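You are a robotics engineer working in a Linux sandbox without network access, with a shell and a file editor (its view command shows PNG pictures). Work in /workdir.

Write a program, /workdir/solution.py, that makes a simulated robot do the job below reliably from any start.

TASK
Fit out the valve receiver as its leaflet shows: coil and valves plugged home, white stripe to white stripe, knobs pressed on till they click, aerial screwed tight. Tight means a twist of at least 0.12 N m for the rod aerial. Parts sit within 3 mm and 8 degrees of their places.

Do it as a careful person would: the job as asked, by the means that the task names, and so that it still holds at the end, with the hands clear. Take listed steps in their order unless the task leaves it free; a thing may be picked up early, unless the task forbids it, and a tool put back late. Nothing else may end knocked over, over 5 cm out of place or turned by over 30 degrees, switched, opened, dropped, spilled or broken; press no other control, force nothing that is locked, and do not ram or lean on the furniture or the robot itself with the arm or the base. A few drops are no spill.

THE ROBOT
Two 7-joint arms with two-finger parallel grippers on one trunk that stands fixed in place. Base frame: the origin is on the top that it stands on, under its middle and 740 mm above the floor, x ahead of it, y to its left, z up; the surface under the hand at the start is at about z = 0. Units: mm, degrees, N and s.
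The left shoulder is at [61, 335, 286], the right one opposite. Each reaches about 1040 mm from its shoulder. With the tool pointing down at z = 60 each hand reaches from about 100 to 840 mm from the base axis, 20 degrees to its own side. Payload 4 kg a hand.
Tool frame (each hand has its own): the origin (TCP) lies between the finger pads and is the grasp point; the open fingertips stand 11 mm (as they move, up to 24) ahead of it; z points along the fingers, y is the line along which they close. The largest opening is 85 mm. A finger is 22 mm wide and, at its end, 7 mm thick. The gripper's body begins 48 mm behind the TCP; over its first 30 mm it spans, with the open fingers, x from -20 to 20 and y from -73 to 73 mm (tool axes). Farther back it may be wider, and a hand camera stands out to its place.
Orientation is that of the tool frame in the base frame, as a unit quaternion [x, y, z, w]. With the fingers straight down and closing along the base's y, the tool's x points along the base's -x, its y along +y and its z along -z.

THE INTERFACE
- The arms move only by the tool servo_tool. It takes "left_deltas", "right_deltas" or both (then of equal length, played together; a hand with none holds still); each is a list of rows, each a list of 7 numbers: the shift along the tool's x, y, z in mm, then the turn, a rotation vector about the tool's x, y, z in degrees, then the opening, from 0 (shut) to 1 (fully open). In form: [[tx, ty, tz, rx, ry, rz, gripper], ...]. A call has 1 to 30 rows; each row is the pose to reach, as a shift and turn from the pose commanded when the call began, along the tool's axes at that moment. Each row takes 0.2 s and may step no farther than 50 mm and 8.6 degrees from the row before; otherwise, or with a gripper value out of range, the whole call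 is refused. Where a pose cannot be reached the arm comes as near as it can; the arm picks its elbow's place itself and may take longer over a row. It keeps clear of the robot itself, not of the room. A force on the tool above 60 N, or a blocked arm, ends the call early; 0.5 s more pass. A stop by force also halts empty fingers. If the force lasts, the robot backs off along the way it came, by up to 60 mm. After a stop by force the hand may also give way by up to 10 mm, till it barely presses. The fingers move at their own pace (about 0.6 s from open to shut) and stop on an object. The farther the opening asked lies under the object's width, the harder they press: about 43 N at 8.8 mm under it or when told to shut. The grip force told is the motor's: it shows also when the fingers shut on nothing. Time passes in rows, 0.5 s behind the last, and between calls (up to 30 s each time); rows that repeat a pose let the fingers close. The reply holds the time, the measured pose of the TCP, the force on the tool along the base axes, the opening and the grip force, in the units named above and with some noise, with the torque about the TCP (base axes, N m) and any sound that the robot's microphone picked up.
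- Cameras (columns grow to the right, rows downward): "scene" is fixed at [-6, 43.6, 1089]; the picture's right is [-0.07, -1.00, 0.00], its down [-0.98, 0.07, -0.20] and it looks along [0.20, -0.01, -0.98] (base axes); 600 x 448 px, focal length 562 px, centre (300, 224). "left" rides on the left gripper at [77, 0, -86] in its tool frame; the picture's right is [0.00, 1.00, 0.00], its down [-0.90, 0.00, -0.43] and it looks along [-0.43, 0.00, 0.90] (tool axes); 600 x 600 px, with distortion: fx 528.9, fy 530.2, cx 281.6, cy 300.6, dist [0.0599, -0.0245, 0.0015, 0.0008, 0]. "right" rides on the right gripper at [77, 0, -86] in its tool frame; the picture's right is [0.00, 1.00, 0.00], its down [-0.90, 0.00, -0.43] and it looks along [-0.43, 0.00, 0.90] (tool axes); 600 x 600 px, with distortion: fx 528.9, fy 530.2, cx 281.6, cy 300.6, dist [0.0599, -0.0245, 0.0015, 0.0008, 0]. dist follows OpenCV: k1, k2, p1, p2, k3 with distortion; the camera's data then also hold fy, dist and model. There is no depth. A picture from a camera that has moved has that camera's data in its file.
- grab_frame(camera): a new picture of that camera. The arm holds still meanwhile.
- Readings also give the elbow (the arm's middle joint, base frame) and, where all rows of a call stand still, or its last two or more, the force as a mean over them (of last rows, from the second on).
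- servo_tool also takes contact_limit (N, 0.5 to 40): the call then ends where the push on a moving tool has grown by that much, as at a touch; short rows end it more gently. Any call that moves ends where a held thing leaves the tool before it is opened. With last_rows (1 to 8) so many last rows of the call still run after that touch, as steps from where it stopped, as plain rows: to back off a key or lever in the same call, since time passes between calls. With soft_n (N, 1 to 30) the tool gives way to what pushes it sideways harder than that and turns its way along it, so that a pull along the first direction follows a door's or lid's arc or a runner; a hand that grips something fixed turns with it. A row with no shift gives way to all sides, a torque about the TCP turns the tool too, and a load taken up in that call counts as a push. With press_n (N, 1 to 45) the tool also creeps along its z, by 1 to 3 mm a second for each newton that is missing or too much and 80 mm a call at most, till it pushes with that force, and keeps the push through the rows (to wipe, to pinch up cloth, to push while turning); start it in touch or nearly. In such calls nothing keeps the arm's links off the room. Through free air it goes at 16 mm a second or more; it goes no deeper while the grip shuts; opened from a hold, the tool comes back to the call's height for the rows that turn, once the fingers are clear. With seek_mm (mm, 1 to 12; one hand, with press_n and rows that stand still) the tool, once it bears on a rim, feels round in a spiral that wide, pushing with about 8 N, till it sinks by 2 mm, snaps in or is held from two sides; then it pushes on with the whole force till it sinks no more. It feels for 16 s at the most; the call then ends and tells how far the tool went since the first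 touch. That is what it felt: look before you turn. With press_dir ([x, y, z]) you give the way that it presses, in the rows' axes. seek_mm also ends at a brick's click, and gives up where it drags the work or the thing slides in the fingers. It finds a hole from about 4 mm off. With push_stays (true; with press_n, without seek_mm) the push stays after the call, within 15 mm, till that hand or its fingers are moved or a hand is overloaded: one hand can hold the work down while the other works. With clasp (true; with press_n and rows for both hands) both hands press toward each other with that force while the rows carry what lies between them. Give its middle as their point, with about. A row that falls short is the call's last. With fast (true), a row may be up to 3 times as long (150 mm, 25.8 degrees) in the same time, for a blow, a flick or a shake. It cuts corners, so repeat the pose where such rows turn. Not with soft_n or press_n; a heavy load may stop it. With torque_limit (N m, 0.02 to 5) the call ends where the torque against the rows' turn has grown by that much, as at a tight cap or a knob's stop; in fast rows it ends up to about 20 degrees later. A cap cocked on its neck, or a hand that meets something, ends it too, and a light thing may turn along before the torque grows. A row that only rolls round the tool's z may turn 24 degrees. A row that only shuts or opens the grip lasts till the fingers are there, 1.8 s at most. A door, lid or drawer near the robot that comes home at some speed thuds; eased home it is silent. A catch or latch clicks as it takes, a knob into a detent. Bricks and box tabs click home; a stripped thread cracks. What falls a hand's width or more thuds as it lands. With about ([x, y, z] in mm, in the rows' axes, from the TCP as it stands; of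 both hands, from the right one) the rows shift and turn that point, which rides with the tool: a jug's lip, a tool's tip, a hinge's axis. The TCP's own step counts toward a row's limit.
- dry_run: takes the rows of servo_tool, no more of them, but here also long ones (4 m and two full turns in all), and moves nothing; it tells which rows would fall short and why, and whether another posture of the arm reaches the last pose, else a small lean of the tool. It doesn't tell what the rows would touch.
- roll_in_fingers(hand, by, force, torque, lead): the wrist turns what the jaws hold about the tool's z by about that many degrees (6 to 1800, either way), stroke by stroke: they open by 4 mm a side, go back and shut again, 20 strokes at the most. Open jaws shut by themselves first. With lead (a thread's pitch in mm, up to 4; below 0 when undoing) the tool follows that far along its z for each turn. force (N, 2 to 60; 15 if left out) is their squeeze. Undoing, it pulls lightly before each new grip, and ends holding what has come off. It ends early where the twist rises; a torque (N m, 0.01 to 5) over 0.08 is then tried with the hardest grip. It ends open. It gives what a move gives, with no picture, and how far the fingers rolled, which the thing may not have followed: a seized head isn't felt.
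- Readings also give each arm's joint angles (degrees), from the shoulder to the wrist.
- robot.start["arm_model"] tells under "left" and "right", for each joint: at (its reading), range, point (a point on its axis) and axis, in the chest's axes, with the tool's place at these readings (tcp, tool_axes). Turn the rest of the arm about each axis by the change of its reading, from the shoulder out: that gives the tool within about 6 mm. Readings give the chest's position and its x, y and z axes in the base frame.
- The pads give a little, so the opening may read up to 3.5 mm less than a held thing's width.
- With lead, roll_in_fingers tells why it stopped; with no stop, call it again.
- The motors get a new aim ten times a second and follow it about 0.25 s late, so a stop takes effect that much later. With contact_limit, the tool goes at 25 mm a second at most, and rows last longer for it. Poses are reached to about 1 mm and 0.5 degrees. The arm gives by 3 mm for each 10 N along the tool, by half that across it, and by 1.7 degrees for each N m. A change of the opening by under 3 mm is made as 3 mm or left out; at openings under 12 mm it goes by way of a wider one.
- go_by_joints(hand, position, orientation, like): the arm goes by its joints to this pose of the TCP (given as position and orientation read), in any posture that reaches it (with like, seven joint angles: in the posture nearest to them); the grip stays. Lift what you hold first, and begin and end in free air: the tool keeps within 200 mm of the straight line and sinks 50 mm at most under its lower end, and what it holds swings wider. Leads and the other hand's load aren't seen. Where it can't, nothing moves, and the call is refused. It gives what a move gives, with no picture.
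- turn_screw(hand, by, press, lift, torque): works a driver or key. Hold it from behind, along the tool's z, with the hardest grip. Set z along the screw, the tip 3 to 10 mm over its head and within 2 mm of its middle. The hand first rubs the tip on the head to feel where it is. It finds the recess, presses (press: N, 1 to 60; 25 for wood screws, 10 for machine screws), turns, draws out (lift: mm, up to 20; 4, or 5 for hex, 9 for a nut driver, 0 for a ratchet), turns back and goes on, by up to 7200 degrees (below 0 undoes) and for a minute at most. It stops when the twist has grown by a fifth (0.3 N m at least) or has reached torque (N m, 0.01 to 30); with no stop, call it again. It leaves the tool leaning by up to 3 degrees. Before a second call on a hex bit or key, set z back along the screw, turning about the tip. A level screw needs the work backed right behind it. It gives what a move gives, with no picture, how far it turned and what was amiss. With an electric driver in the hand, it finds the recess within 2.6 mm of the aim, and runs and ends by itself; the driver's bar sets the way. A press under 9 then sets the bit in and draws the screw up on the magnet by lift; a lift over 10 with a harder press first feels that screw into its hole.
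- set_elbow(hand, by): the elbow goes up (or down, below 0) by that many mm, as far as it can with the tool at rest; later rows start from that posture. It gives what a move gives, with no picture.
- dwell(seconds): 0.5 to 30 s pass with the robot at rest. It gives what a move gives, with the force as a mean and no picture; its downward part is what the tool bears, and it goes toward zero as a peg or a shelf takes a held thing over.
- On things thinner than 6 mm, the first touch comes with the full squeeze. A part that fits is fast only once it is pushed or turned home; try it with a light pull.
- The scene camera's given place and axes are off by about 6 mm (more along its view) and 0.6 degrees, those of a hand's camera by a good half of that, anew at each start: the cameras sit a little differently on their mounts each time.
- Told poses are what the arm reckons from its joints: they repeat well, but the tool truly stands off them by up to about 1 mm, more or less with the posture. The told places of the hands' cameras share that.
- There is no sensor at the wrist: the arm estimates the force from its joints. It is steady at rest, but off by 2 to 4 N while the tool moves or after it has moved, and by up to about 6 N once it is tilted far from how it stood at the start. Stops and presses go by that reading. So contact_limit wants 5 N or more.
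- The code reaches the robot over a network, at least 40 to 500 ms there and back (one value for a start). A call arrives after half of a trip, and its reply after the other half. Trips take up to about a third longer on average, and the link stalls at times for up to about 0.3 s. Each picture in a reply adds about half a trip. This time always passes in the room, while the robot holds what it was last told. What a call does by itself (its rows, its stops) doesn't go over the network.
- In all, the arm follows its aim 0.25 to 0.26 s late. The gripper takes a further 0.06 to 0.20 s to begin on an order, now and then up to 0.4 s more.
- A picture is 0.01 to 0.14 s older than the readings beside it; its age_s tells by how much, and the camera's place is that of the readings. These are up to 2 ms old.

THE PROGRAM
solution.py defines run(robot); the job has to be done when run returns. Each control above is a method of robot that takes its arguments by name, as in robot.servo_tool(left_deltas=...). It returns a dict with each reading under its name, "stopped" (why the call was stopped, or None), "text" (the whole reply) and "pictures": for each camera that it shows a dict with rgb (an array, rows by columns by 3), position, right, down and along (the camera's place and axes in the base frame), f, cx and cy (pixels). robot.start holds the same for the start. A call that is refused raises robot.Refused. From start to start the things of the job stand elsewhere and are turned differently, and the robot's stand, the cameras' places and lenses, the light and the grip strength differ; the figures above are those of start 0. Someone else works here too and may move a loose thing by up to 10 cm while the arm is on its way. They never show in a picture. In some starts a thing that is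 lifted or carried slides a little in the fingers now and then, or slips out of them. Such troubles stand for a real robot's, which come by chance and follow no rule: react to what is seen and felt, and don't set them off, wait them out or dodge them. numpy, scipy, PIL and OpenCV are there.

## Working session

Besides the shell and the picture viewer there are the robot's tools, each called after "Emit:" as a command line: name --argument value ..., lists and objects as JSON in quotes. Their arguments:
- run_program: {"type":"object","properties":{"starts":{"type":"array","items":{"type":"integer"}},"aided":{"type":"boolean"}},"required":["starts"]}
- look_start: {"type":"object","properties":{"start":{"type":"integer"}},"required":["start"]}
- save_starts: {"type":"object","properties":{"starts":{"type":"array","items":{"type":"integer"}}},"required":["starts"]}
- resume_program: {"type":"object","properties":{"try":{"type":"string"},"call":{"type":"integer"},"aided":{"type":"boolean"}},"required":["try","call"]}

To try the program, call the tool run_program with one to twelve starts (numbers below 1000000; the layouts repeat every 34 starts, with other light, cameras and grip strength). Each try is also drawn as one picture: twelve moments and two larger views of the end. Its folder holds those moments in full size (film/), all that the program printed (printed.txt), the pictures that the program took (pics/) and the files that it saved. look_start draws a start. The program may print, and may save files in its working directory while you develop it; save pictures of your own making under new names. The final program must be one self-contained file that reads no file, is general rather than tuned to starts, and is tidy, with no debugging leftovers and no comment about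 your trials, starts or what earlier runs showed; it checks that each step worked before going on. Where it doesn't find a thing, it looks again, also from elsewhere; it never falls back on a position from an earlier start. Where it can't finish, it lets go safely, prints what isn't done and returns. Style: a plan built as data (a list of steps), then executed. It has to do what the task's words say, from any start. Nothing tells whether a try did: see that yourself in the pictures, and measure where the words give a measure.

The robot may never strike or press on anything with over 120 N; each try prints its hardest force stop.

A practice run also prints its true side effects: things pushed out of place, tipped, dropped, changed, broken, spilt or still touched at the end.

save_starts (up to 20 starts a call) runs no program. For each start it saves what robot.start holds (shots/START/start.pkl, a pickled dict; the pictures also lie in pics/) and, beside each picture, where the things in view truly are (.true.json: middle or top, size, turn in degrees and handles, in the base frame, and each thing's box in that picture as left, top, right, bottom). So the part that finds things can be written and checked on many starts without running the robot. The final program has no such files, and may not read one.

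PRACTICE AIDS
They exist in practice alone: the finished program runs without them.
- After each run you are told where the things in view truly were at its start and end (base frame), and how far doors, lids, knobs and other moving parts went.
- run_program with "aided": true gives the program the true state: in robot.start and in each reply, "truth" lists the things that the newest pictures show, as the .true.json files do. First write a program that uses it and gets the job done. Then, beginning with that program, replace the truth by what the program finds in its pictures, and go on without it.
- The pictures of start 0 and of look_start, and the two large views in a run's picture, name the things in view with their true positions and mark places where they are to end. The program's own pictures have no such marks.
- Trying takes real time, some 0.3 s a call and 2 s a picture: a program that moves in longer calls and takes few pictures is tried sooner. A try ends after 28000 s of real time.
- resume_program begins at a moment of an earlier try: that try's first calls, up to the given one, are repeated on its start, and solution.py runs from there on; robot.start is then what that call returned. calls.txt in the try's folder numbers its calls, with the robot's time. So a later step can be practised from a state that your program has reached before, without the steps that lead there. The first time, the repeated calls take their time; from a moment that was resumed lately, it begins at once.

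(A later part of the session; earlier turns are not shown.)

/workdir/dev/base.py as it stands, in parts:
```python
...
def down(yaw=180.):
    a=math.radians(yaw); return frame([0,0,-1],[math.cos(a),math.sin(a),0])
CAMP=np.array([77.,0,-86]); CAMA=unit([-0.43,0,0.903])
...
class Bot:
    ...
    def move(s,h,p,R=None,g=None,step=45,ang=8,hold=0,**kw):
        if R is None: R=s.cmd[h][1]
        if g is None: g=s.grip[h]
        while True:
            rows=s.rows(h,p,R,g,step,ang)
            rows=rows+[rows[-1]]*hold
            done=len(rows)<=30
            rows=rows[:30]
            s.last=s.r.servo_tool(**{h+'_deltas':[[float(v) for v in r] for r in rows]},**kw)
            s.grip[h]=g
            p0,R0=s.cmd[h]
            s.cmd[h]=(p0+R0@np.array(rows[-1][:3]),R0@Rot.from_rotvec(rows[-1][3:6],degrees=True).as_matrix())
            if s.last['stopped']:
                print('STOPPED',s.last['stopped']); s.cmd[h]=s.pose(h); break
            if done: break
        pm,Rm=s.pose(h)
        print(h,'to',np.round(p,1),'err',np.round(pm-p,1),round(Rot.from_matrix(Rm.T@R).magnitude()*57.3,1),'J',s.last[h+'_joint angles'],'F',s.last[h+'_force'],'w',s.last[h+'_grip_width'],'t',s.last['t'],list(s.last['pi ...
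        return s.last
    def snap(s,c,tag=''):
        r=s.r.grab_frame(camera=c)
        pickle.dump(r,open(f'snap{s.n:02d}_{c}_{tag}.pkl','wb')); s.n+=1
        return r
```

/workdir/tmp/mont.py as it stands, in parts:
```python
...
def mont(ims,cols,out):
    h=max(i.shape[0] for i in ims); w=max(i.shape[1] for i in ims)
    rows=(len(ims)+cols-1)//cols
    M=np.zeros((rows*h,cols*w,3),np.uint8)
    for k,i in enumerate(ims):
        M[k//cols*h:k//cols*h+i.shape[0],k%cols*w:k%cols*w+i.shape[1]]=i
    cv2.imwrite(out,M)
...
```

View /workdir/tmp/a.png

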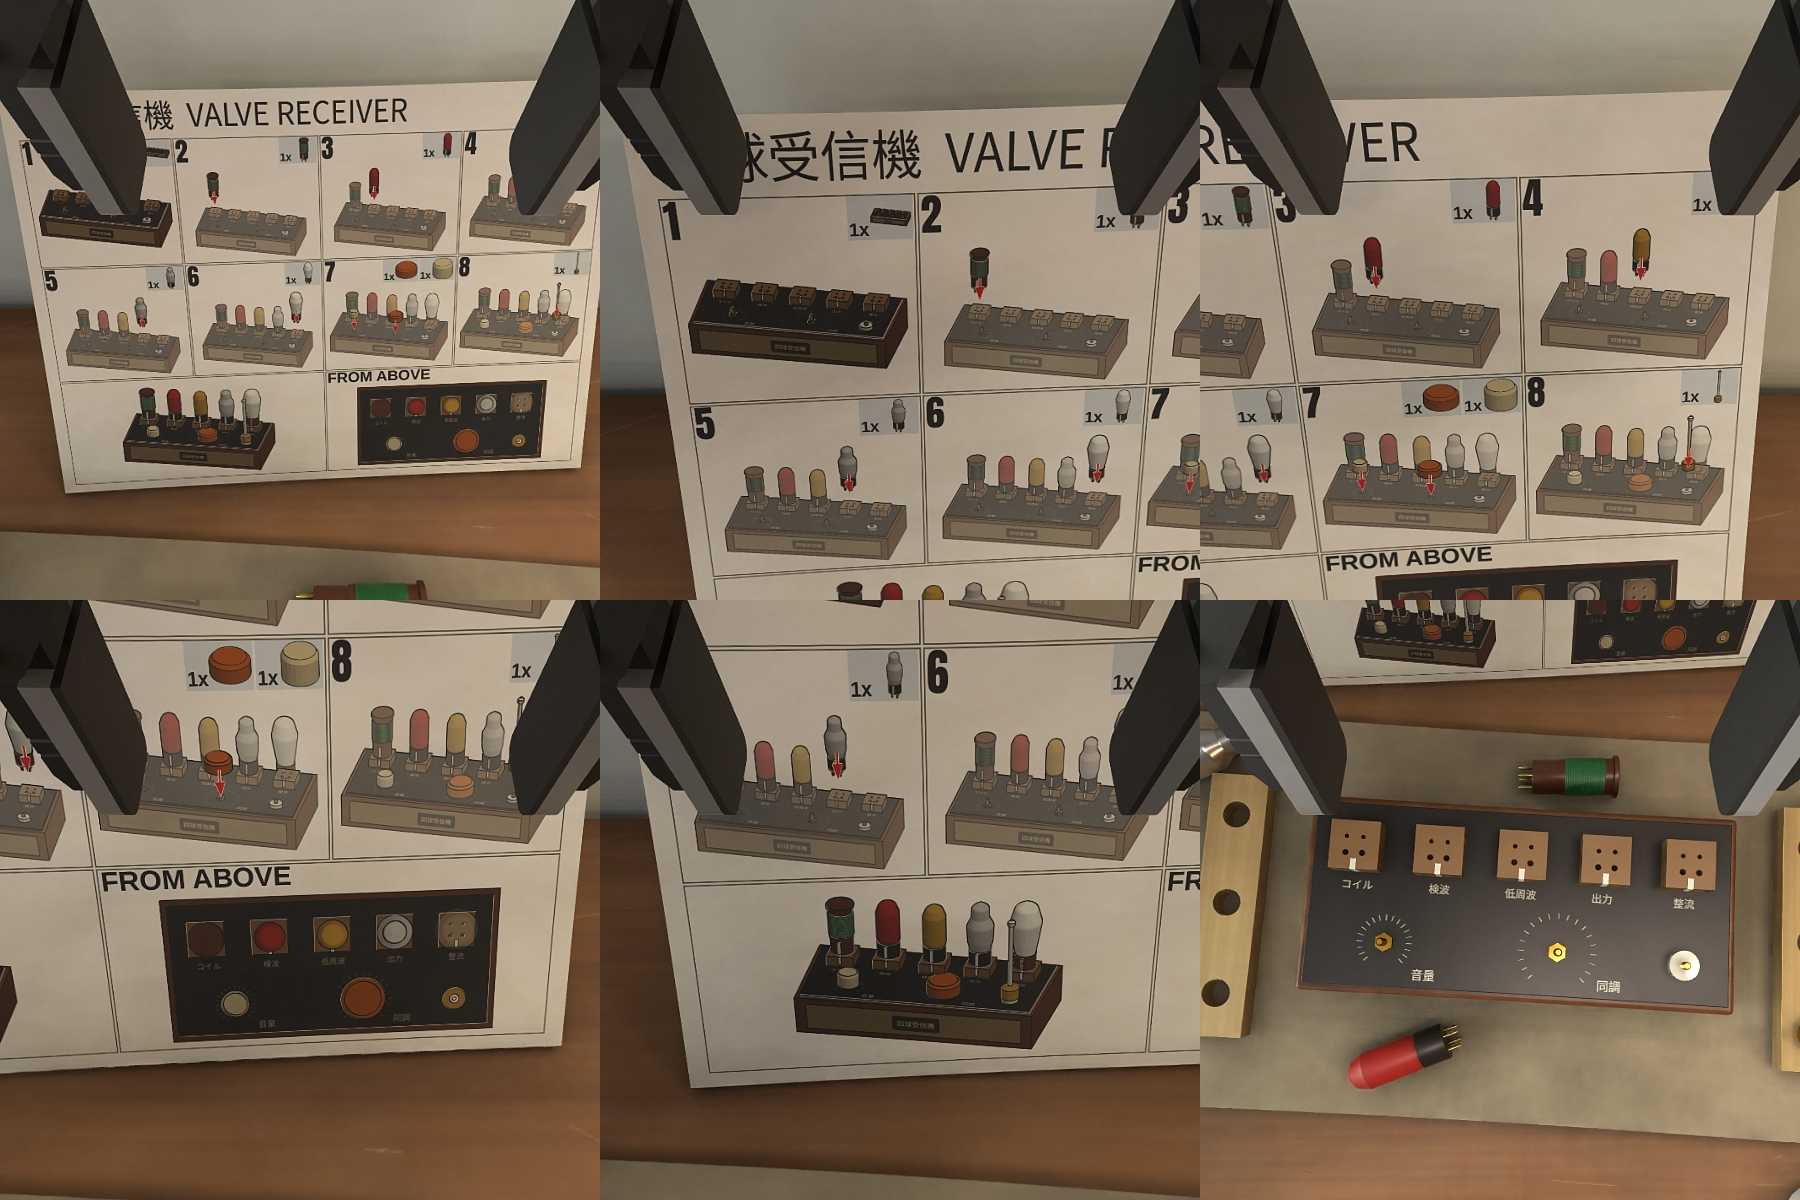

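View /workdir/tmp/b.png

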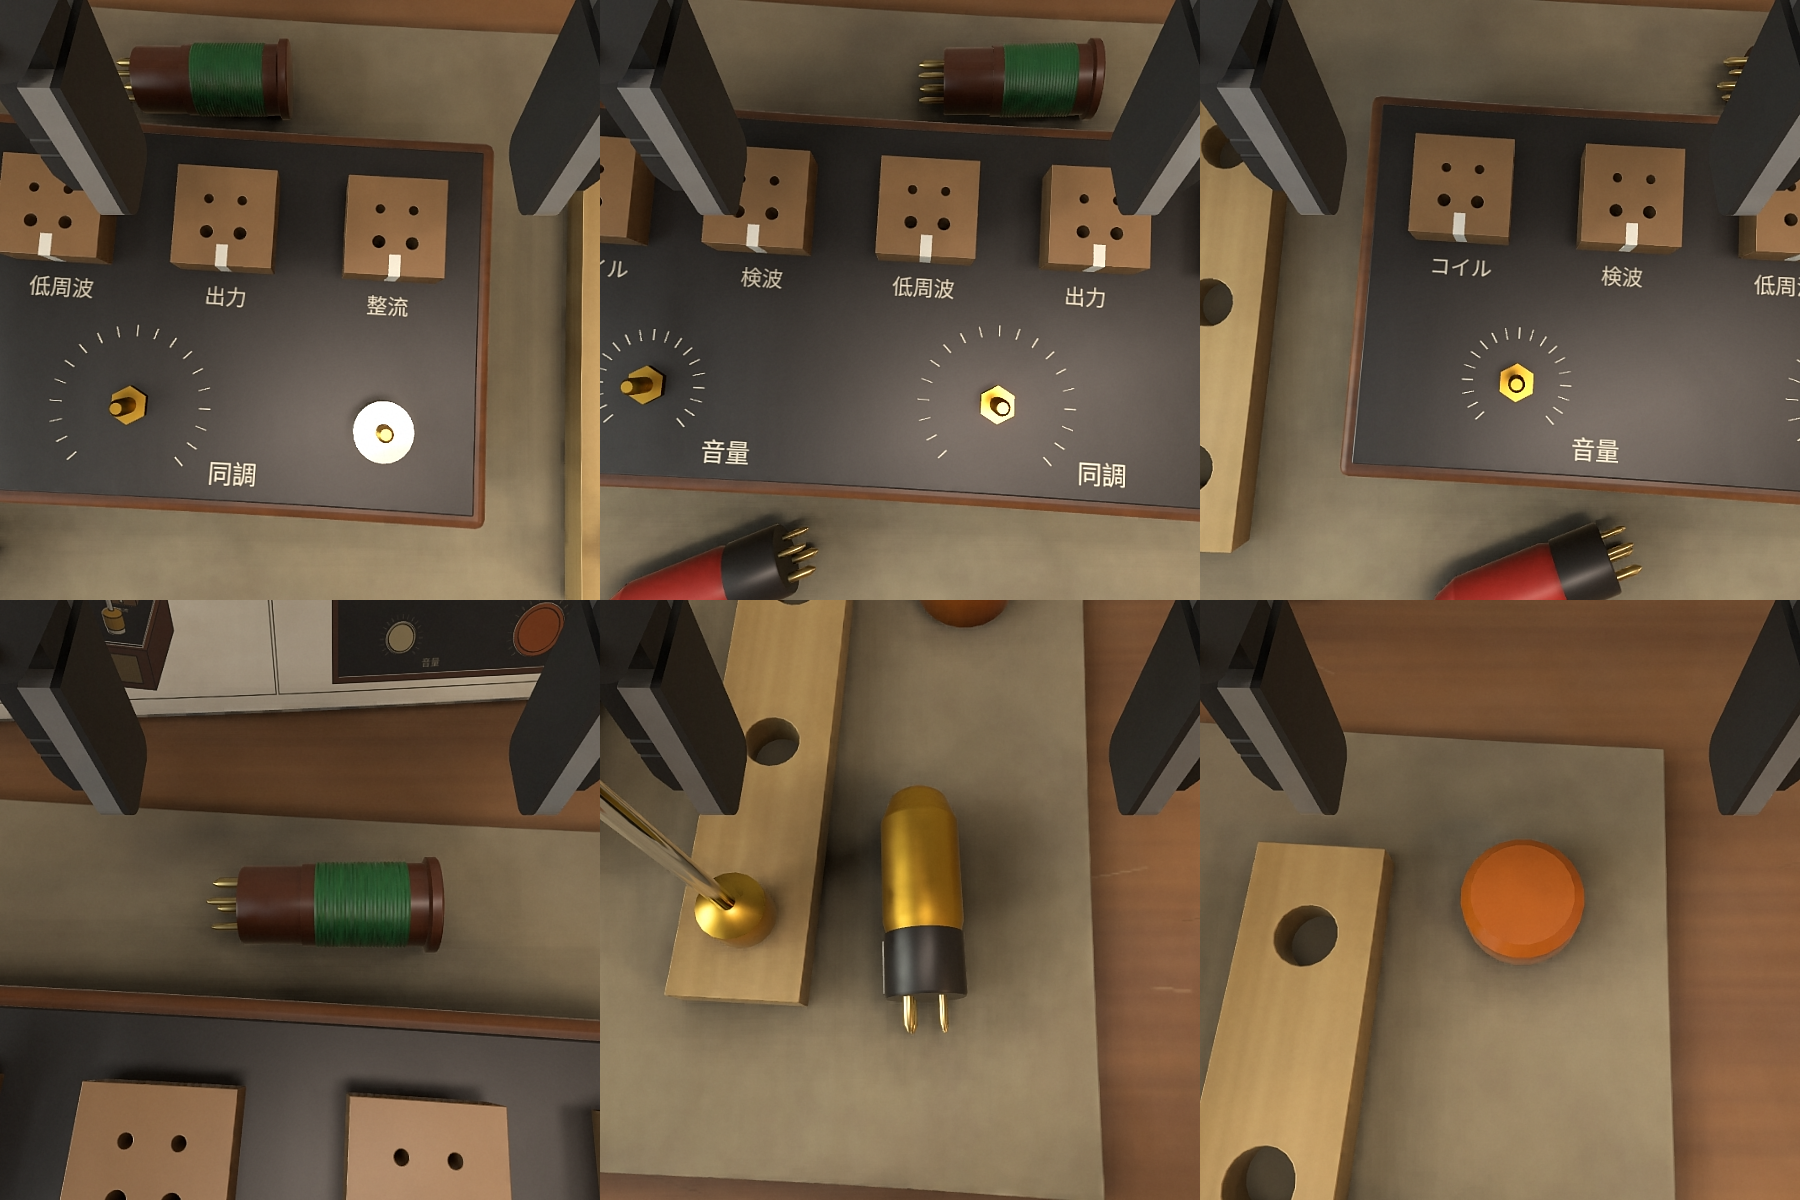

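View /workdir/tmp/c.png

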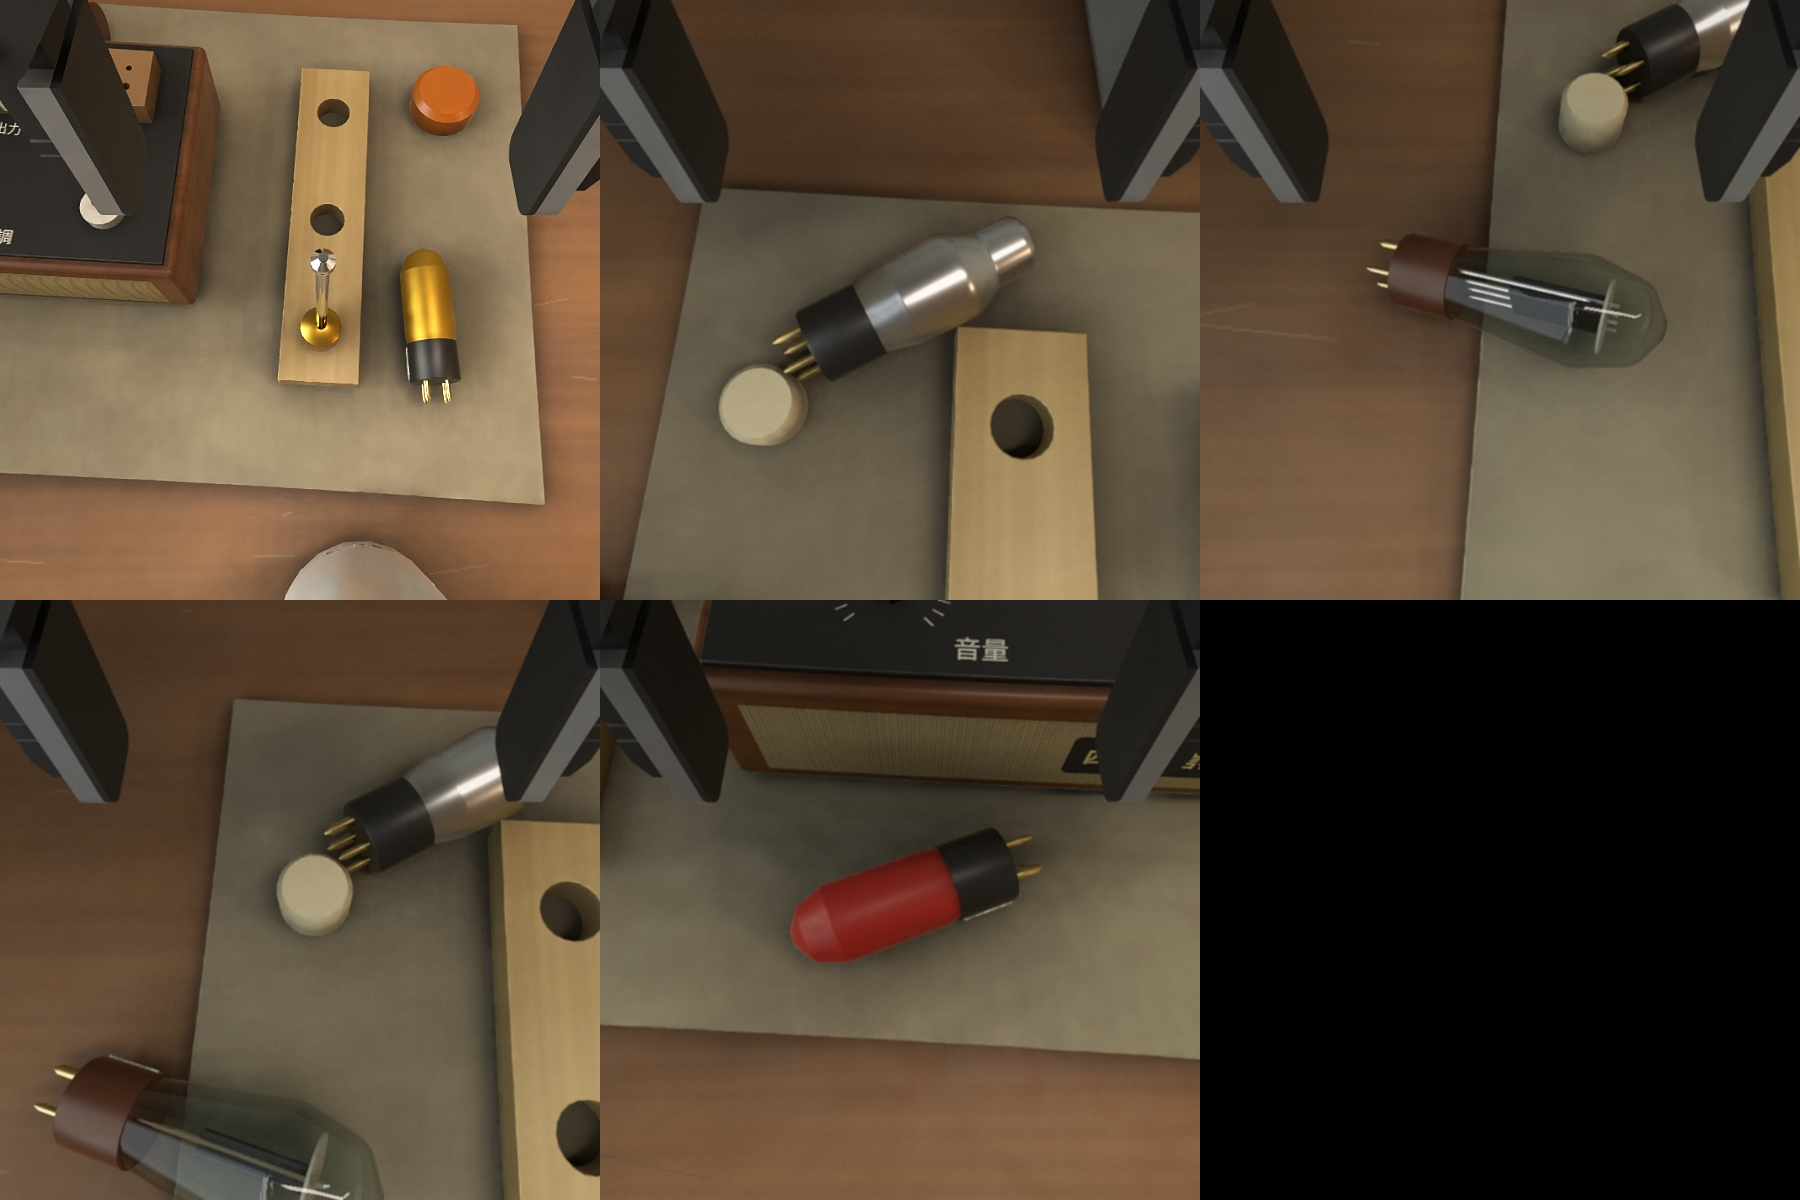

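```bash
cd /workdir; cat > dev/e2.py <<'E'
def run(robot):
    b=Bot(robot)
    T={t['name']:t for t in robot.start['truth']}
    C=np.array(T['receiver cabinet']['centre'])
    b.move('left',[300,380,373],down(170))
    for h,sg in(('right',-1),('left',1)):
        for yaw,dy,tilt in((180,0,0),(180,80,20),(180,-80,20),(225,0,0),(270,0,0),(270,70,10),(315,0,0),(360,0,0),(360,80,20),(360,-80,20),(405,0,0),(450,0,0),(450,-70,10)):
            R=down(yaw)
            R=R@Rot.from_rotvec([0,tilt,0],degrees=True).as_matrix()
            tgt=C+[0,dy,25]
            p=tgt-(R@CAMA)*(230 if dy else 300)-R@CAMP
            b.move(h,p,R); b.snap(h,'cal')
        b.move(h,[330,sg*380,350],down(360))
    # grippers facing
    def tl(sg,t,yaw):
        return Rot.from_rotvec([-sg*t,0,0],degrees=True).as_matrix()@down(yaw)
    b.move('left',[380,60,300],tl(1,45,360),g=0.4)
    b.move('right',[380,-90,330],tl(-1,45,270+0))
    b.snap('right','grip'); b.snap('left','grip'); b.snap('scene','grip')
    b.move('right',[380,-120,420]);b.snap('right','grip')
    b.move('left',[380,60,300],tl(1,45,450),g=0.4);b.snap('right','grip')
    b.move('left',[380,60,300],tl(1,45,270),g=0.4);b.snap('right','grip')
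    b.move('right',[380,-90,330]);b.snap('right','grip')
    b.move('left',[380,30,300],tl(1,45,360),g=0.7)
    b.move('right',[380,-60,328],g=0.35)
    p0,R0=b.cmd['right']
    for d in (40,50,60):
        print(robot.dry_run(right_deltas=[[0,0,d*k/3,0,0,0,0.35] for k in (1,2,3)])['text'])
    b.move('right',[380,0,270],step=10)
    b.snap('right','grip'); b.snap('left','grip'); b.snap('scene','grip')
E
cat dev/base.py dev/e2.py > solution.py
```

```text
(no output)
```

Emit:
run_program --starts '[4]' --aided true

```text
start 4: the program ran to its end; ended at 83 s after 77 calls; force stops 0; side effects: none; picture: runs/005_start4/film.png
truly, at the start (base frame, mm): receiver cabinet middle [328.0, -68.0, 49.0], turned -93.0 degrees; green coil middle [442.0, -110.0, 25.0], turned 3.0 degrees; red valve middle [206.0, 26.0, 24.0], turned -160.0 degrees; gold valve middle [230.0, -374.0, 24.0], turned 89.0 degrees; silver valve middle [455.0, 211.0, 26.0], turned 45.0 degrees; clear valve middle [331.0, 300.0, 26.0], turned 28.0 degrees; small cream knob middle [416.0, 266.0, 19.0], turned -67.0 degrees; large orange knob middle [393.0, -395.0, 19.0], turned 22.0 degrees; rod aerial middle [224.0, -307.0, 88.0], turned 87.0 degrees; valve receiver leaflet middle [639.0, -85.0, 133.0], turned -87.0 degrees; beige work board middle [318.0, -68.0, 17.0], turned -93.0 degrees
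truly, at the end (base frame, mm): receiver cabinet middle [328.0, -68.0, 49.0], turned -93.0 degrees; green coil middle [442.0, -110.0, 25.0], turned 3.0 degrees; red valve middle [206.0, 26.0, 24.0], turned -160.0 degrees; gold valve middle [230.0, -374.0, 24.0], turned 89.0 degrees; silver valve middle [455.0, 211.0, 26.0], turned 45.0 degrees; clear valve middle [331.0, 300.0, 26.0], turned 28.0 degrees; small cream knob middle [416.0, 266.0, 19.0], turned -67.0 degrees; large orange knob middle [393.0, -395.0, 19.0], turned 22.0 degrees; rod aerial middle [224.0, -307.0, 88.0], turned 87.0 degrees; beige work board middle [318.0, -68.0, 17.0], turned -93.0 degrees; valve receiver leaflet middle [639.0, -85.0, 133.0], turned -87.0 degrees
58.9] err [31.1 59.1 15.6] 2.8 J [30.8, 31.7, -29.4, 73.7, 14.3, 79.0, -11.6] F [0.2, 0.5, 0.5] w 85.1 t 41.1 []
left to [380.  -68.  258.9] err [32.9 58.6 15. ] 3.0 J [30.6, 28.0, -20.3, 77.7, 8.6, 76.1, -48.0] F [-0.2, -0.4, 1.7] w 85.1 t 43.1 []
left to [307.   12.  195.8] err [34.8 61.2 16.5] 3.1 J [42.1, 9.3, -13.3, 119.7, 25.5, 41.8, -69.9] F [-0.9, 0.1, 1.2] w 85.1 t 44.7 []
left to [ 307.  -148.   195.8] err [ 30.8 112.9  16.4] 3.1 J [52.3, 20.4, -14.7, 104.4, 28.6, 50.2, -80.4] F [0.6, 1.0, 1.7] w 85.1 t 46.9 []
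left to [364.8 -31.2 258.9] err [ 36.7 110.3  14.4] 2.9 J [30.4, 18.5, -7.0, 90.8, 1.4, 71.7, -79.8] F [1.0, 1.4, 1.7] w 85.1 t 49.8 []
left to [328.  -16.  258.9] err [ 37.6 111.6  14.8] 2.8 J [36.6, 13.1, 0.3, 97.8, -1.3, 69.8, -123.4] F [0.7, 0.0, -0.1] w 85.1 t 51.7 []
left to [ 328.  -137.6  197.6] err [ 31.2 111.6  16.9] 2.7 J [53.0, 31.5, -0.6, 81.9, 5.9, 74.9, -142.8] F [1.1, -0.4, 0.8] w 85.1 t 54.0 []
STOPPED stopped in row 12 (left hand): the arm was blocked (hand on something outside); the commanded pose is now the measured one
left to [330 380 350] err [51.5 85.2  5.8] 1.4 J [-70.0, 11.0, -57.3, 90.6, 9.9, 83.9, 11.0] F [0.3, 0.3, 1.6] w 85.1 t 58.0 []
left to [380  60 300] err [-1.4 -1.1  0.8] 0.4 J [-44.3, 22.9, -69.8, 114.6, -30.1, 43.7, -1.1] F [1.1, 1.1, 0.1] w 34.6 t 60.6 []
right to [380 -90 330] err [-208.9   -1.1  -15.5] 137.1 J [57.0, 23.8, -53.5, 101.9, 34.0, 105.8, 13.5] F [-1.7, 0.5, 2.3] w 85.1 t 64.5 []
right to [ 380 -120  420] err [-229.2   45.1  -14.8] 137.1 J [70.7, 17.0, -37.3, 87.1, 30.8, 117.3, 26.2] F [-0.7, 0.4, 1.2] w 85.1 t 66.4 []
left to [380  60 300] err [-0.1 -1.6  0.5] 0.4 J [-29.8, 14.2, -46.8, 115.0, -44.0, 51.1, -78.1] F [1.5, 1.4, -0.3] w 34.6 t 69.5 []
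left to [380  60 300] err [-0.9 -0.1 -0.7] 48.2 J [69.6, 48.0, 106.3, 118.2, -75.6, 117.4, -175.4] F [1.2, 0.5, 1.2] w 34.6 t 75.8 []
right to [380 -90 330] err [-208.6   -1.7  -15.9] 137.0 J [67.7, 19.2, -36.5, 102.3, 31.0, 101.6, 20.6] F [-0.8, 0.9, 3.2] w 85.1 t 77.3 []
left to [380  30 300] err [-0.7 31.  -1.6] 138.2 J [69.3, 47.9, 106.1, 118.2, -75.5, 117.3, -175.2] F [0.0, 0.7, 2.5] w 59.5 t 78.8 []
right to [380 -60 328] err [-188.1  -53.1  -16.8] 137.1 J [63.9, 16.1, -36.0, 106.4, 31.7, 98.4, 23.8] F [-0.7, 1.4, 2.6] w 29.4 t 80.1 []
every row is in reach
every row is in reach
every row is in reach
right to [380   0 270] err [-147.3 -153.4  -19.1] 137.1 J [58.1, 16.6, -33.7, 119.3, 36.1, 84.6, 22.5] F [-2.0, 0.5, 2.2] w 29.4 t 82.8 []
```

```bash
cd /workdir; cut -c1-200 runs/005_start4/printed.txt | head -34
```

```text
STOPPED stopped in row 3 (left hand): the arm was blocked; the commanded pose is now the measured one
left to [300 380 373] err [  97.4 -159.3  -21.1] 7.7 J [-41.1, 28.0, -90.9, 90.8, 28.5, 89.3, 132.3] F [1.1, -0.5, 2.9] w 85.1 t 3.3 []
right to [276.  -68.  258.9] err [-0.8 -0.3 -0.3] 0.1 J [8.6, 12.6, -49.9, 106.6, 10.6, 65.6, 117.8] F [1.6, 0.2, -0.8] w 85.1 t 5.0 []
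right to [349.   12.  195.8] err [-0.2 -0.2  1.1] 0.3 J [16.4, 43.0, -44.9, 80.5, 12.6, 78.7, 120.7] F [2.1, 0.3, -0.8] w 85.1 t 7.1 []
right to [ 349.  -148.   195.8] err [ 0.2  0.6 -0. ] 0.3 J [-6.8, 33.7, -48.2, 98.7, 12.3, 74.2, 135.4] F [1.7, -0.2, 0.3] w 85.1 t 9.4 []
right to [ 291.2 -104.8  258.9] err [-0.1  0.7 -0.5] 0.5 J [-11.8, 15.1, -68.1, 108.9, 15.6, 66.2, 163.4] F [2.1, -0.9, 0.1] w 85.1 t 11.5 []
right to [ 328.  -120.   258.9] err [-0.4 -0.6 -0.2] 0.3 J [-16.9, 49.4, -104.4, 106.4, 47.5, 89.7, 175.1] F [0.5, -0.6, 0.5] w 85.1 t 14.2 []
right to [328.    1.6 197.6] err [-0.9  0.  -0.1] 0.2 J [15.1, 56.7, -84.7, 90.2, 54.3, 95.3, 167.6] F [0.6, -0.7, 1.5] w 85.1 t 15.9 []
right to [ 364.8 -104.8  258.9] err [-20.8  58.6 -33.9] 25.6 J [9.2, 73.7, -115.5, 97.0, 67.6, 117.3, 175.3] F [0.0, 0.9, 1.0] w 85.1 t 17.4 []
right to [380.  -68.  258.9] err [-37.   22.3 -34.1] 69.9 J [9.3, 73.6, -115.4, 97.1, 67.5, 117.3, 175.4] F [0.3, 0.2, 1.1] w 85.1 t 18.3 []
right to [307.   12.  195.8] err [ 37.2 -51.   22.8] 70.9 J [11.1, 73.6, -113.5, 96.3, 68.6, 117.5, 175.3] F [0.4, -0.3, 1.3] w 85.1 t 19.3 []
right to [ 307.  -148.   195.8] err [-112.5   53.7   24.1] 70.9 J [12.1, 59.5, -112.4, 117.7, 49.5, 99.5, 152.7] F [1.6, 0.3, 0.7] w 85.1 t 20.8 []
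right to [364.8 -31.2 258.9] err [-103.3  -75.6  -15.1] 92.3 J [6.3, 75.8, -134.1, 116.6, 56.4, 117.4, 175.6] F [-0.5, -0.1, 0.5] w 85.1 t 22.4 []
right to [328.  -16.  258.9] err [-67.5 -90.6 -15.3] 137.4 J [6.4, 75.6, -133.9, 116.7, 56.3, 117.3, 175.3] F [0.1, -0.2, 0.4] w 85.1 t 23.4 []
right to [ 328.  -137.6  197.6] err [-150.   123.2  -11.1] 137.1 J [28.7, 67.3, -108.2, 113.9, 62.4, 104.3, 164.9] F [1.6, -0.9, 1.5] w 85.1 t 25.1 []
right to [ 330 -380  350] err [-319.4  532.9   -1.3] 137.3 J [58.7, 43.6, -85.2, 70.7, 46.9, 98.3, 91.4] F [1.5, -1.1, 0.0] w 85.1 t 28.4 []
left to [276.  -68.  258.9] err [28.1 64.3 20.7] 0.4 J [10.0, 31.5, -69.7, 91.0, 29.9, 79.1, 97.2] F [-0.4, 1.6, 0.4] w 85.1 t 30.4 []
left to [349.   12.  195.8] err [29.4 65.1 19.7] 0.3 J [-4.1, 48.4, -68.1, 84.7, 26.9, 86.1, 115.8] F [0.0, 0.0, 0.9] w 85.1 t 31.9 []
left to [ 349.  -148.   195.8] err [27.9 64.5 20.3] 0.5 J [21.0, 56.7, -62.4, 60.3, 28.9, 93.3, 108.8] F [-0.7, -0.1, 1.6] w 85.1 t 33.4 []
left to [ 291.2 -104.8  258.9] err [31.1 62.7 16.9] 2.8 J [20.5, 31.7, -55.3, 83.6, 25.0, 78.3, 60.7] F [1.4, -0.6, 0.4] w 85.1 t 35.6 []
left to [ 328.  -120.   258.9] err [31.2 60.3 16.8] 3.1 J [27.6, 32.5, -41.6, 76.3, 19.9, 79.1, 24.3] F [0.4, -0.3, 1.2] w 85.1 t 37.5 []
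left to [328.    1.6 197.6] err [34.7 60.1 15.9] 2.7 J [-1.2, 22.5, -47.5, 106.5, 10.0, 52.1, 43.4] F [1.3, -1.6, 1.8] w 85.1 t 39.2 []
left to [ 364.8 -104.8  258.9] err [31.1 59.1 15.6] 2.8 J [30.8, 31.7, -29.4, 73.7, 14.3, 79.0, -11.6] F [0.2, 0.5, 0.5] w 85.1 t 41.1 []
left to [380.  -68.  258.9] err [32.9 58.6 15. ] 3.0 J [30.6, 28.0, -20.3, 77.7, 8.6, 76.1, -48.0] F [-0.2, -0.4, 1.7] w 85.1 t 43.1 []
left to [307.   12.  195.8] err [34.8 61.2 16.5] 3.1 J [42.1, 9.3, -13.3, 119.7, 25.5, 41.8, -69.9] F [-0.9, 0.1, 1.2] w 85.1 t 44.7 []
left to [ 307.  -148.   195.8] err [ 30.8 112.9  16.4] 3.1 J [52.3, 20.4, -14.7, 104.4, 28.6, 50.2, -80.4] F [0.6, 1.0, 1.7] w 85.1 t 46.9 []
left to [364.8 -31.2 258.9] err [ 36.7 110.3  14.4] 2.9 J [30.4, 18.5, -7.0, 90.8, 1.4, 71.7, -79.8] F [1.0, 1.4, 1.7] w 85.1 t 49.8 []
left to [328.  -16.  258.9] err [ 37.6 111.6  14.8] 2.8 J [36.6, 13.1, 0.3, 97.8, -1.3, 69.8, -123.4] F [0.7, 0.0, -0.1] w 85.1 t 51.7 []
left to [ 328.  -137.6  197.6] err [ 31.2 111.6  16.9] 2.7 J [53.0, 31.5, -0.6, 81.9, 5.9, 74.9, -142.8] F [1.1, -0.4, 0.8] w 85.1 t 54.0 []
STOPPED stopped in row 12 (left hand): the arm was blocked (hand on something outside); the commanded pose is now the measured one
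left to [330 380 350] err [51.5 85.2  5.8] 1.4 J [-70.0, 11.0, -57.3, 90.6, 9.9, 83.9, 11.0] F [0.3, 0.3, 1.6] w 85.1 t 58.0 []
left to [380  60 300] err [-1.4 -1.1  0.8] 0.4 J [-44.3, 22.9, -69.8, 114.6, -30.1, 43.7, -1.1] F [1.1, 1.1, 0.1] w 34.6 t 60.6 []
right to [380 -90 330] err [-208.9   -1.1  -15.5] 137.1 J [57.0, 23.8, -53.5, 101.9, 34.0, 105.8, 13.5] F [-1.7, 0.5, 2.3] w 85.1 t 64.5 []
right to [ 380 -120  420] err [-229.2   45.1  -14.8] 137.1 J [70.7, 17.0, -37.3, 87.1, 30.8, 117.3, 26.2] F [-0.7, 0.4, 1.2] w 85.1 t 66.4 []
```

View /workdir/runs/005_start4/film.png

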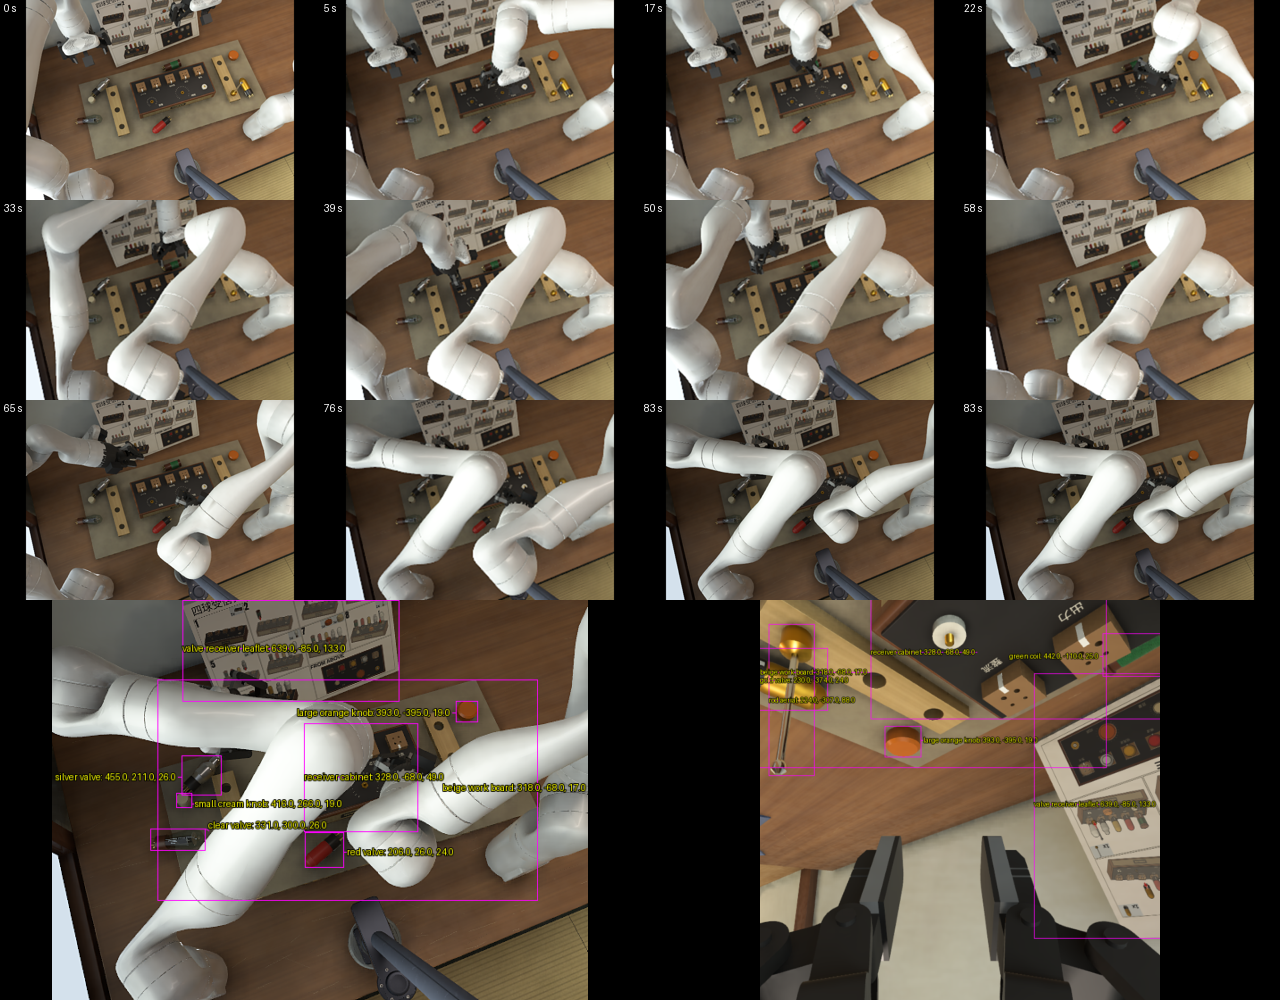

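```bash
cd /workdir; cat > dev/geo.py <<'E'
import numpy as np, cv2, pickle, json
def ray(p,uv):
    K=np.array([[p['f'],0,p['cx']],[0,p.get('fy',p['f']),p['cy']],[0,0,1]])
    d=np.array(p.get('dist',np.zeros(5)),float)
    n=cv2.undistortPoints(np.array(uv,float).reshape(-1,1,2),K,d).reshape(-1,2)
    R=np.column_stack([p['right'],p['down'],p['along']])
    return np.c_[n,np.ones(len(n))]@R.T
def onz(p,uv,z):
    r=ray(p,uv); o=np.array(p['position']); return o+r*((z-o[2])/r[:,2])[:,None]
def proj(p,X):
    K=np.array([[p['f'],0,p['cx']],[0,p.get('fy',p['f']),p['cy']],[0,0,1]])
    d=np.array(p.get('dist',np.zeros(5)),float)
    R=np.column_stack([p['right'],p['down'],p['along']])
    Y=(np.array(X,float).reshape(-1,3)-p['position'])@R
    return cv2.projectPoints(Y,np.zeros(3),np.zeros(3),K,d)[0].reshape(-1,2)
E
python3 - <<'E'
import sys; sys.path.insert(0,'dev'); sys.path.insert(0,'tmp')
from geo import *; from mont import *
ims=[]
for s in (0,1,4,10,32,33):
    d=pickle.load(open(f'shots/{s}/start.pkl','rb')); p=d['pictures']['scene']
    xs=np.arange(900,-200,-2.);ys=np.arange(800,-900,-2.)
    X,Y=np.meshgrid(xs,ys,indexing='ij')
    uv=proj(p,np.c_[X.ravel(),Y.ravel(),0*X.ravel()]).reshape(*X.shape,2).astype(np.float32)
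    im=cv2.remap(p['rgb'][:,:,::-1],uv[...,0],uv[...,1],cv2.INTER_LINEAR)
    for x in range(-100,900,100): cv2.line(im,(0,(900-x)//2),(15,(900-x)//2),(0,255,255)); cv2.putText(im,str(x),(16,(900-x)//2+4),0,0.35,(0,255,255))
    for y in range(-800,800,100): cv2.line(im,((800-y)//2,0),((800-y)//2,15),(0,255,255)); cv2.putText(im,str(y),((800-y)//2-12,26),0,0.35,(0,255,255))
    ims.append(im)
mont(ims,2,'tmp/a.png')
for s in range(34):
    d=pickle.load(open(f'shots/{s}/start.pkl','rb'))
    print(s,d['left_position'],d['left_joint angles'],d['right_position'],d['right_joint angles'])
E
```

```text
0 [387.3, 247.6, 373.2] [5.7, 3.5, -8.8, 90.7, 0.5, 85.8, 165.5] [358.1, -115.1, 358.9] [15.7, 8.8, -23.5, 88.2, 3.5, 83.7, 140.6]
1 [434.3, 327.5, 360.3] [-53.0, 35.1, -94.5, 86.0, 35.2, 95.8, 141.5] [452.8, -79.8, 337.4] [21.3, 22.4, -17.3, 73.9, 6.6, 84.6, 142.1]
2 [400.8, 225.9, 358.2] [-24.0, 10.2, -48.8, 89.5, 7.7, 83.7, 154.8] [441.6, -127.9, 318.8] [0.6, 21.5, -39.8, 82.9, 13.7, 80.5, 139.4]
3 [474.1, 410.9, 344.5] [33.4, 23.1, 67.3, 83.5, -21.3, 87.2, -146.9] [374.2, -36.6, 276.3] [38.0, 18.5, -6.7, 90.0, 2.2, 71.6, 135.0]
4 [421.0, 184.9, 345.9] [3.5, 12.1, -23.0, 86.7, 4.7, 82.2, 153.3] [430.8, -159.6, 345.2] [-7.3, 18.2, -44.4, 83.1, 12.6, 83.9, 143.1]
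5 [388.6, 246.2, 375.9] [2.5, 3.9, -12.6, 89.9, 0.9, 86.3, 164.9] [431.4, -158.2, 315.3] [-6.0, 18.8, -42.4, 87.6, 12.8, 78.5, 142.6]
6 [466.7, 279.4, 335.1] [-35.9, 25.6, -66.0, 84.1, 23.4, 85.2, 150.0] [445.2, -114.3, 307.9] [5.7, 22.3, -34.7, 82.8, 12.7, 78.9, 139.2]
7 [558.7, 422.3, 280.2] [18.8, 34.6, 53.5, 75.2, -27.4, 83.3, -147.4] [374.9, -29.5, 321.1] [40.7, 17.5, -3.9, 82.9, 1.3, 79.6, 135.3]
8 [325.3, 188.7, 384.7] [27.4, -1.9, -0.3, 94.1, 0.0, 87.7, 152.3] [421.1, -184.5, 384.6] [-13.5, 15.3, -47.7, 79.6, 11.2, 89.9, 146.8]
9 [428.7, 166.0, 307.6] [-11.4, 19.9, -49.0, 89.5, 15.3, 77.6, 140.8] [427.5, -169.5, 304.9] [-9.8, 18.7, -45.3, 90.4, 13.5, 76.6, 143.0]
10 [431.4, 158.6, 289.9] [-3.2, 19.0, -38.0, 91.2, 12.0, 74.0, 143.4] [431.4, -159.4, 362.0] [-6.8, 17.9, -44.1, 80.2, 12.3, 86.8, 143.5]
11 [403.9, 364.2, 385.3] [107.3, -28.1, 78.7, 89.4, 27.8, 95.7, 152.9] [375.5, -23.1, 369.0] [44.4, 17.5, 0.4, 74.1, -0.1, 88.6, 136.0]
12 [479.1, 256.6, 311.7] [-20.6, 21.8, -44.3, 85.1, 15.3, 79.2, 155.5] [358.4, -112.2, 366.7] [13.9, 9.2, -26.4, 86.4, 4.1, 85.3, 139.6]
13 [462.0, 285.9, 334.5] [-38.6, 26.0, -68.9, 85.1, 24.2, 85.3, 149.8] [450.0, -93.9, 295.3] [10.9, 23.9, -30.6, 81.9, 12.2, 77.4, 138.0]
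14 [421.9, 181.9, 334.1] [-5.5, 14.2, -35.6, 87.9, 8.4, 80.6, 149.3] [496.1, -220.6, 293.3] [-23.0, 32.4, -62.4, 82.9, 28.6, 81.8, 140.4]
15 [466.3, 278.1, 290.2] [-23.4, 20.0, -42.1, 91.0, 13.6, 74.4, 159.4] [361.4, -103.4, 382.2] [20.1, 9.6, -20.4, 82.8, 3.4, 88.1, 139.7]
16 [441.5, 128.7, 280.2] [7.9, 20.8, -28.0, 88.7, 10.0, 73.1, 142.8] [498.4, -217.3, 284.9] [-22.2, 33.0, -61.9, 83.5, 29.2, 80.7, 139.7]
17 [435.0, 325.6, 362.0] [-52.1, 24.3, -78.8, 85.5, 23.8, 89.4, 154.0] [434.3, -149.1, 294.2] [-1.5, 19.7, -37.6, 89.5, 12.3, 75.1, 142.3]
18 [357.5, 290.0, 383.3] [106.8, -25.1, 67.9, 95.8, 23.2, 93.9, 140.2] [453.6, -75.2, 300.7] [18.8, 24.1, -21.7, 78.8, 9.0, 78.6, 139.4]
19 [364.0, 97.9, 373.4] [20.8, 10.4, -20.7, 83.5, 4.0, 86.7, 138.8] [412.1, -205.8, 364.2] [-28.4, 17.2, -64.2, 85.7, 15.4, 86.7, 144.4]
20 [419.6, 188.2, 323.3] [0.7, 12.6, -25.8, 90.6, 5.5, 78.0, 152.8] [426.6, -171.7, 286.5] [-10.6, 19.5, -46.0, 93.2, 14.6, 73.5, 142.1]
21 [447.6, 106.0, 327.1] [13.2, 21.0, -24.8, 78.9, 8.7, 82.0, 142.1] [410.6, -209.2, 375.1] [-33.2, 20.2, -73.8, 84.2, 19.4, 89.8, 140.4]
22 [509.9, 365.4, 319.6] [29.3, 24.4, 52.6, 81.5, -19.3, 83.4, -157.1] [373.4, -47.1, 302.4] [35.4, 16.6, -8.8, 87.8, 2.6, 75.7, 135.5]
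23 [434.5, 149.8, 329.6] [3.3, 17.2, -30.5, 84.5, 8.7, 80.7, 145.9] [485.4, -244.2, 293.3] [-29.9, 33.1, -69.2, 85.8, 31.0, 82.3, 139.8]
24 [437.0, 143.3, 343.9] [0.4, 18.6, -36.7, 81.2, 11.0, 83.8, 143.2] [355.7, -122.1, 370.2] [10.5, 8.2, -28.7, 87.1, 3.9, 85.8, 140.8]
25 [411.9, 205.0, 287.0] [-14.0, 14.5, -42.0, 97.6, 10.2, 71.7, 149.7] [364.1, -93.8, 354.3] [22.1, 11.0, -19.3, 86.2, 3.6, 83.4, 138.5]
26 [474.8, 263.3, 281.2] [-19.7, 21.6, -40.6, 90.3, 14.5, 73.6, 156.9] [438.7, -139.5, 302.2] [0.0, 20.5, -37.7, 86.9, 12.7, 76.9, 141.0]
27 [446.7, 110.2, 329.5] [11.9, 20.7, -25.9, 79.1, 8.9, 82.3, 142.3] [373.9, -268.5, 371.0] [117.5, -28.3, 72.3, 95.5, 26.9, 93.2, 134.2]
28 [547.8, 364.3, 278.2] [27.4, 32.3, 54.2, 79.5, -26.0, 81.1, -153.6] [366.7, -85.5, 379.4] [24.3, 11.6, -17.9, 80.7, 3.5, 88.2, 137.9]
29 [396.8, 232.3, 315.1] [-30.4, 12.4, -56.1, 97.0, 10.5, 76.3, 152.4] [373.8, -45.8, 304.0] [35.5, 16.7, -8.8, 87.5, 2.6, 76.0, 135.3]
30 [439.4, 134.9, 328.3] [5.9, 18.7, -29.9, 82.7, 9.3, 81.1, 144.1] [410.9, -207.0, 353.2] [-28.2, 16.6, -62.8, 87.8, 14.9, 84.4, 145.0]
31 [462.9, 284.6, 281.3] [-21.2, 18.7, -37.2, 93.0, 11.8, 72.2, 161.9] [369.8, -69.7, 349.1] [36.4, 12.8, -4.5, 84.1, 1.0, 83.1, 139.2]
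32 [395.7, 233.2, 372.7] [2.1, 5.6, -15.4, 88.8, 1.5, 86.0, 162.4] [447.3, -103.2, 310.7] [9.3, 22.6, -31.3, 81.1, 11.5, 79.5, 139.3]
33 [505.8, 198.1, 277.1] [-13.2, 30.4, -48.6, 82.1, 22.9, 77.8, 143.7] [406.6, -214.7, 351.7] [-35.3, 20.1, -74.0, 88.9, 19.4, 85.5, 140.7]
```

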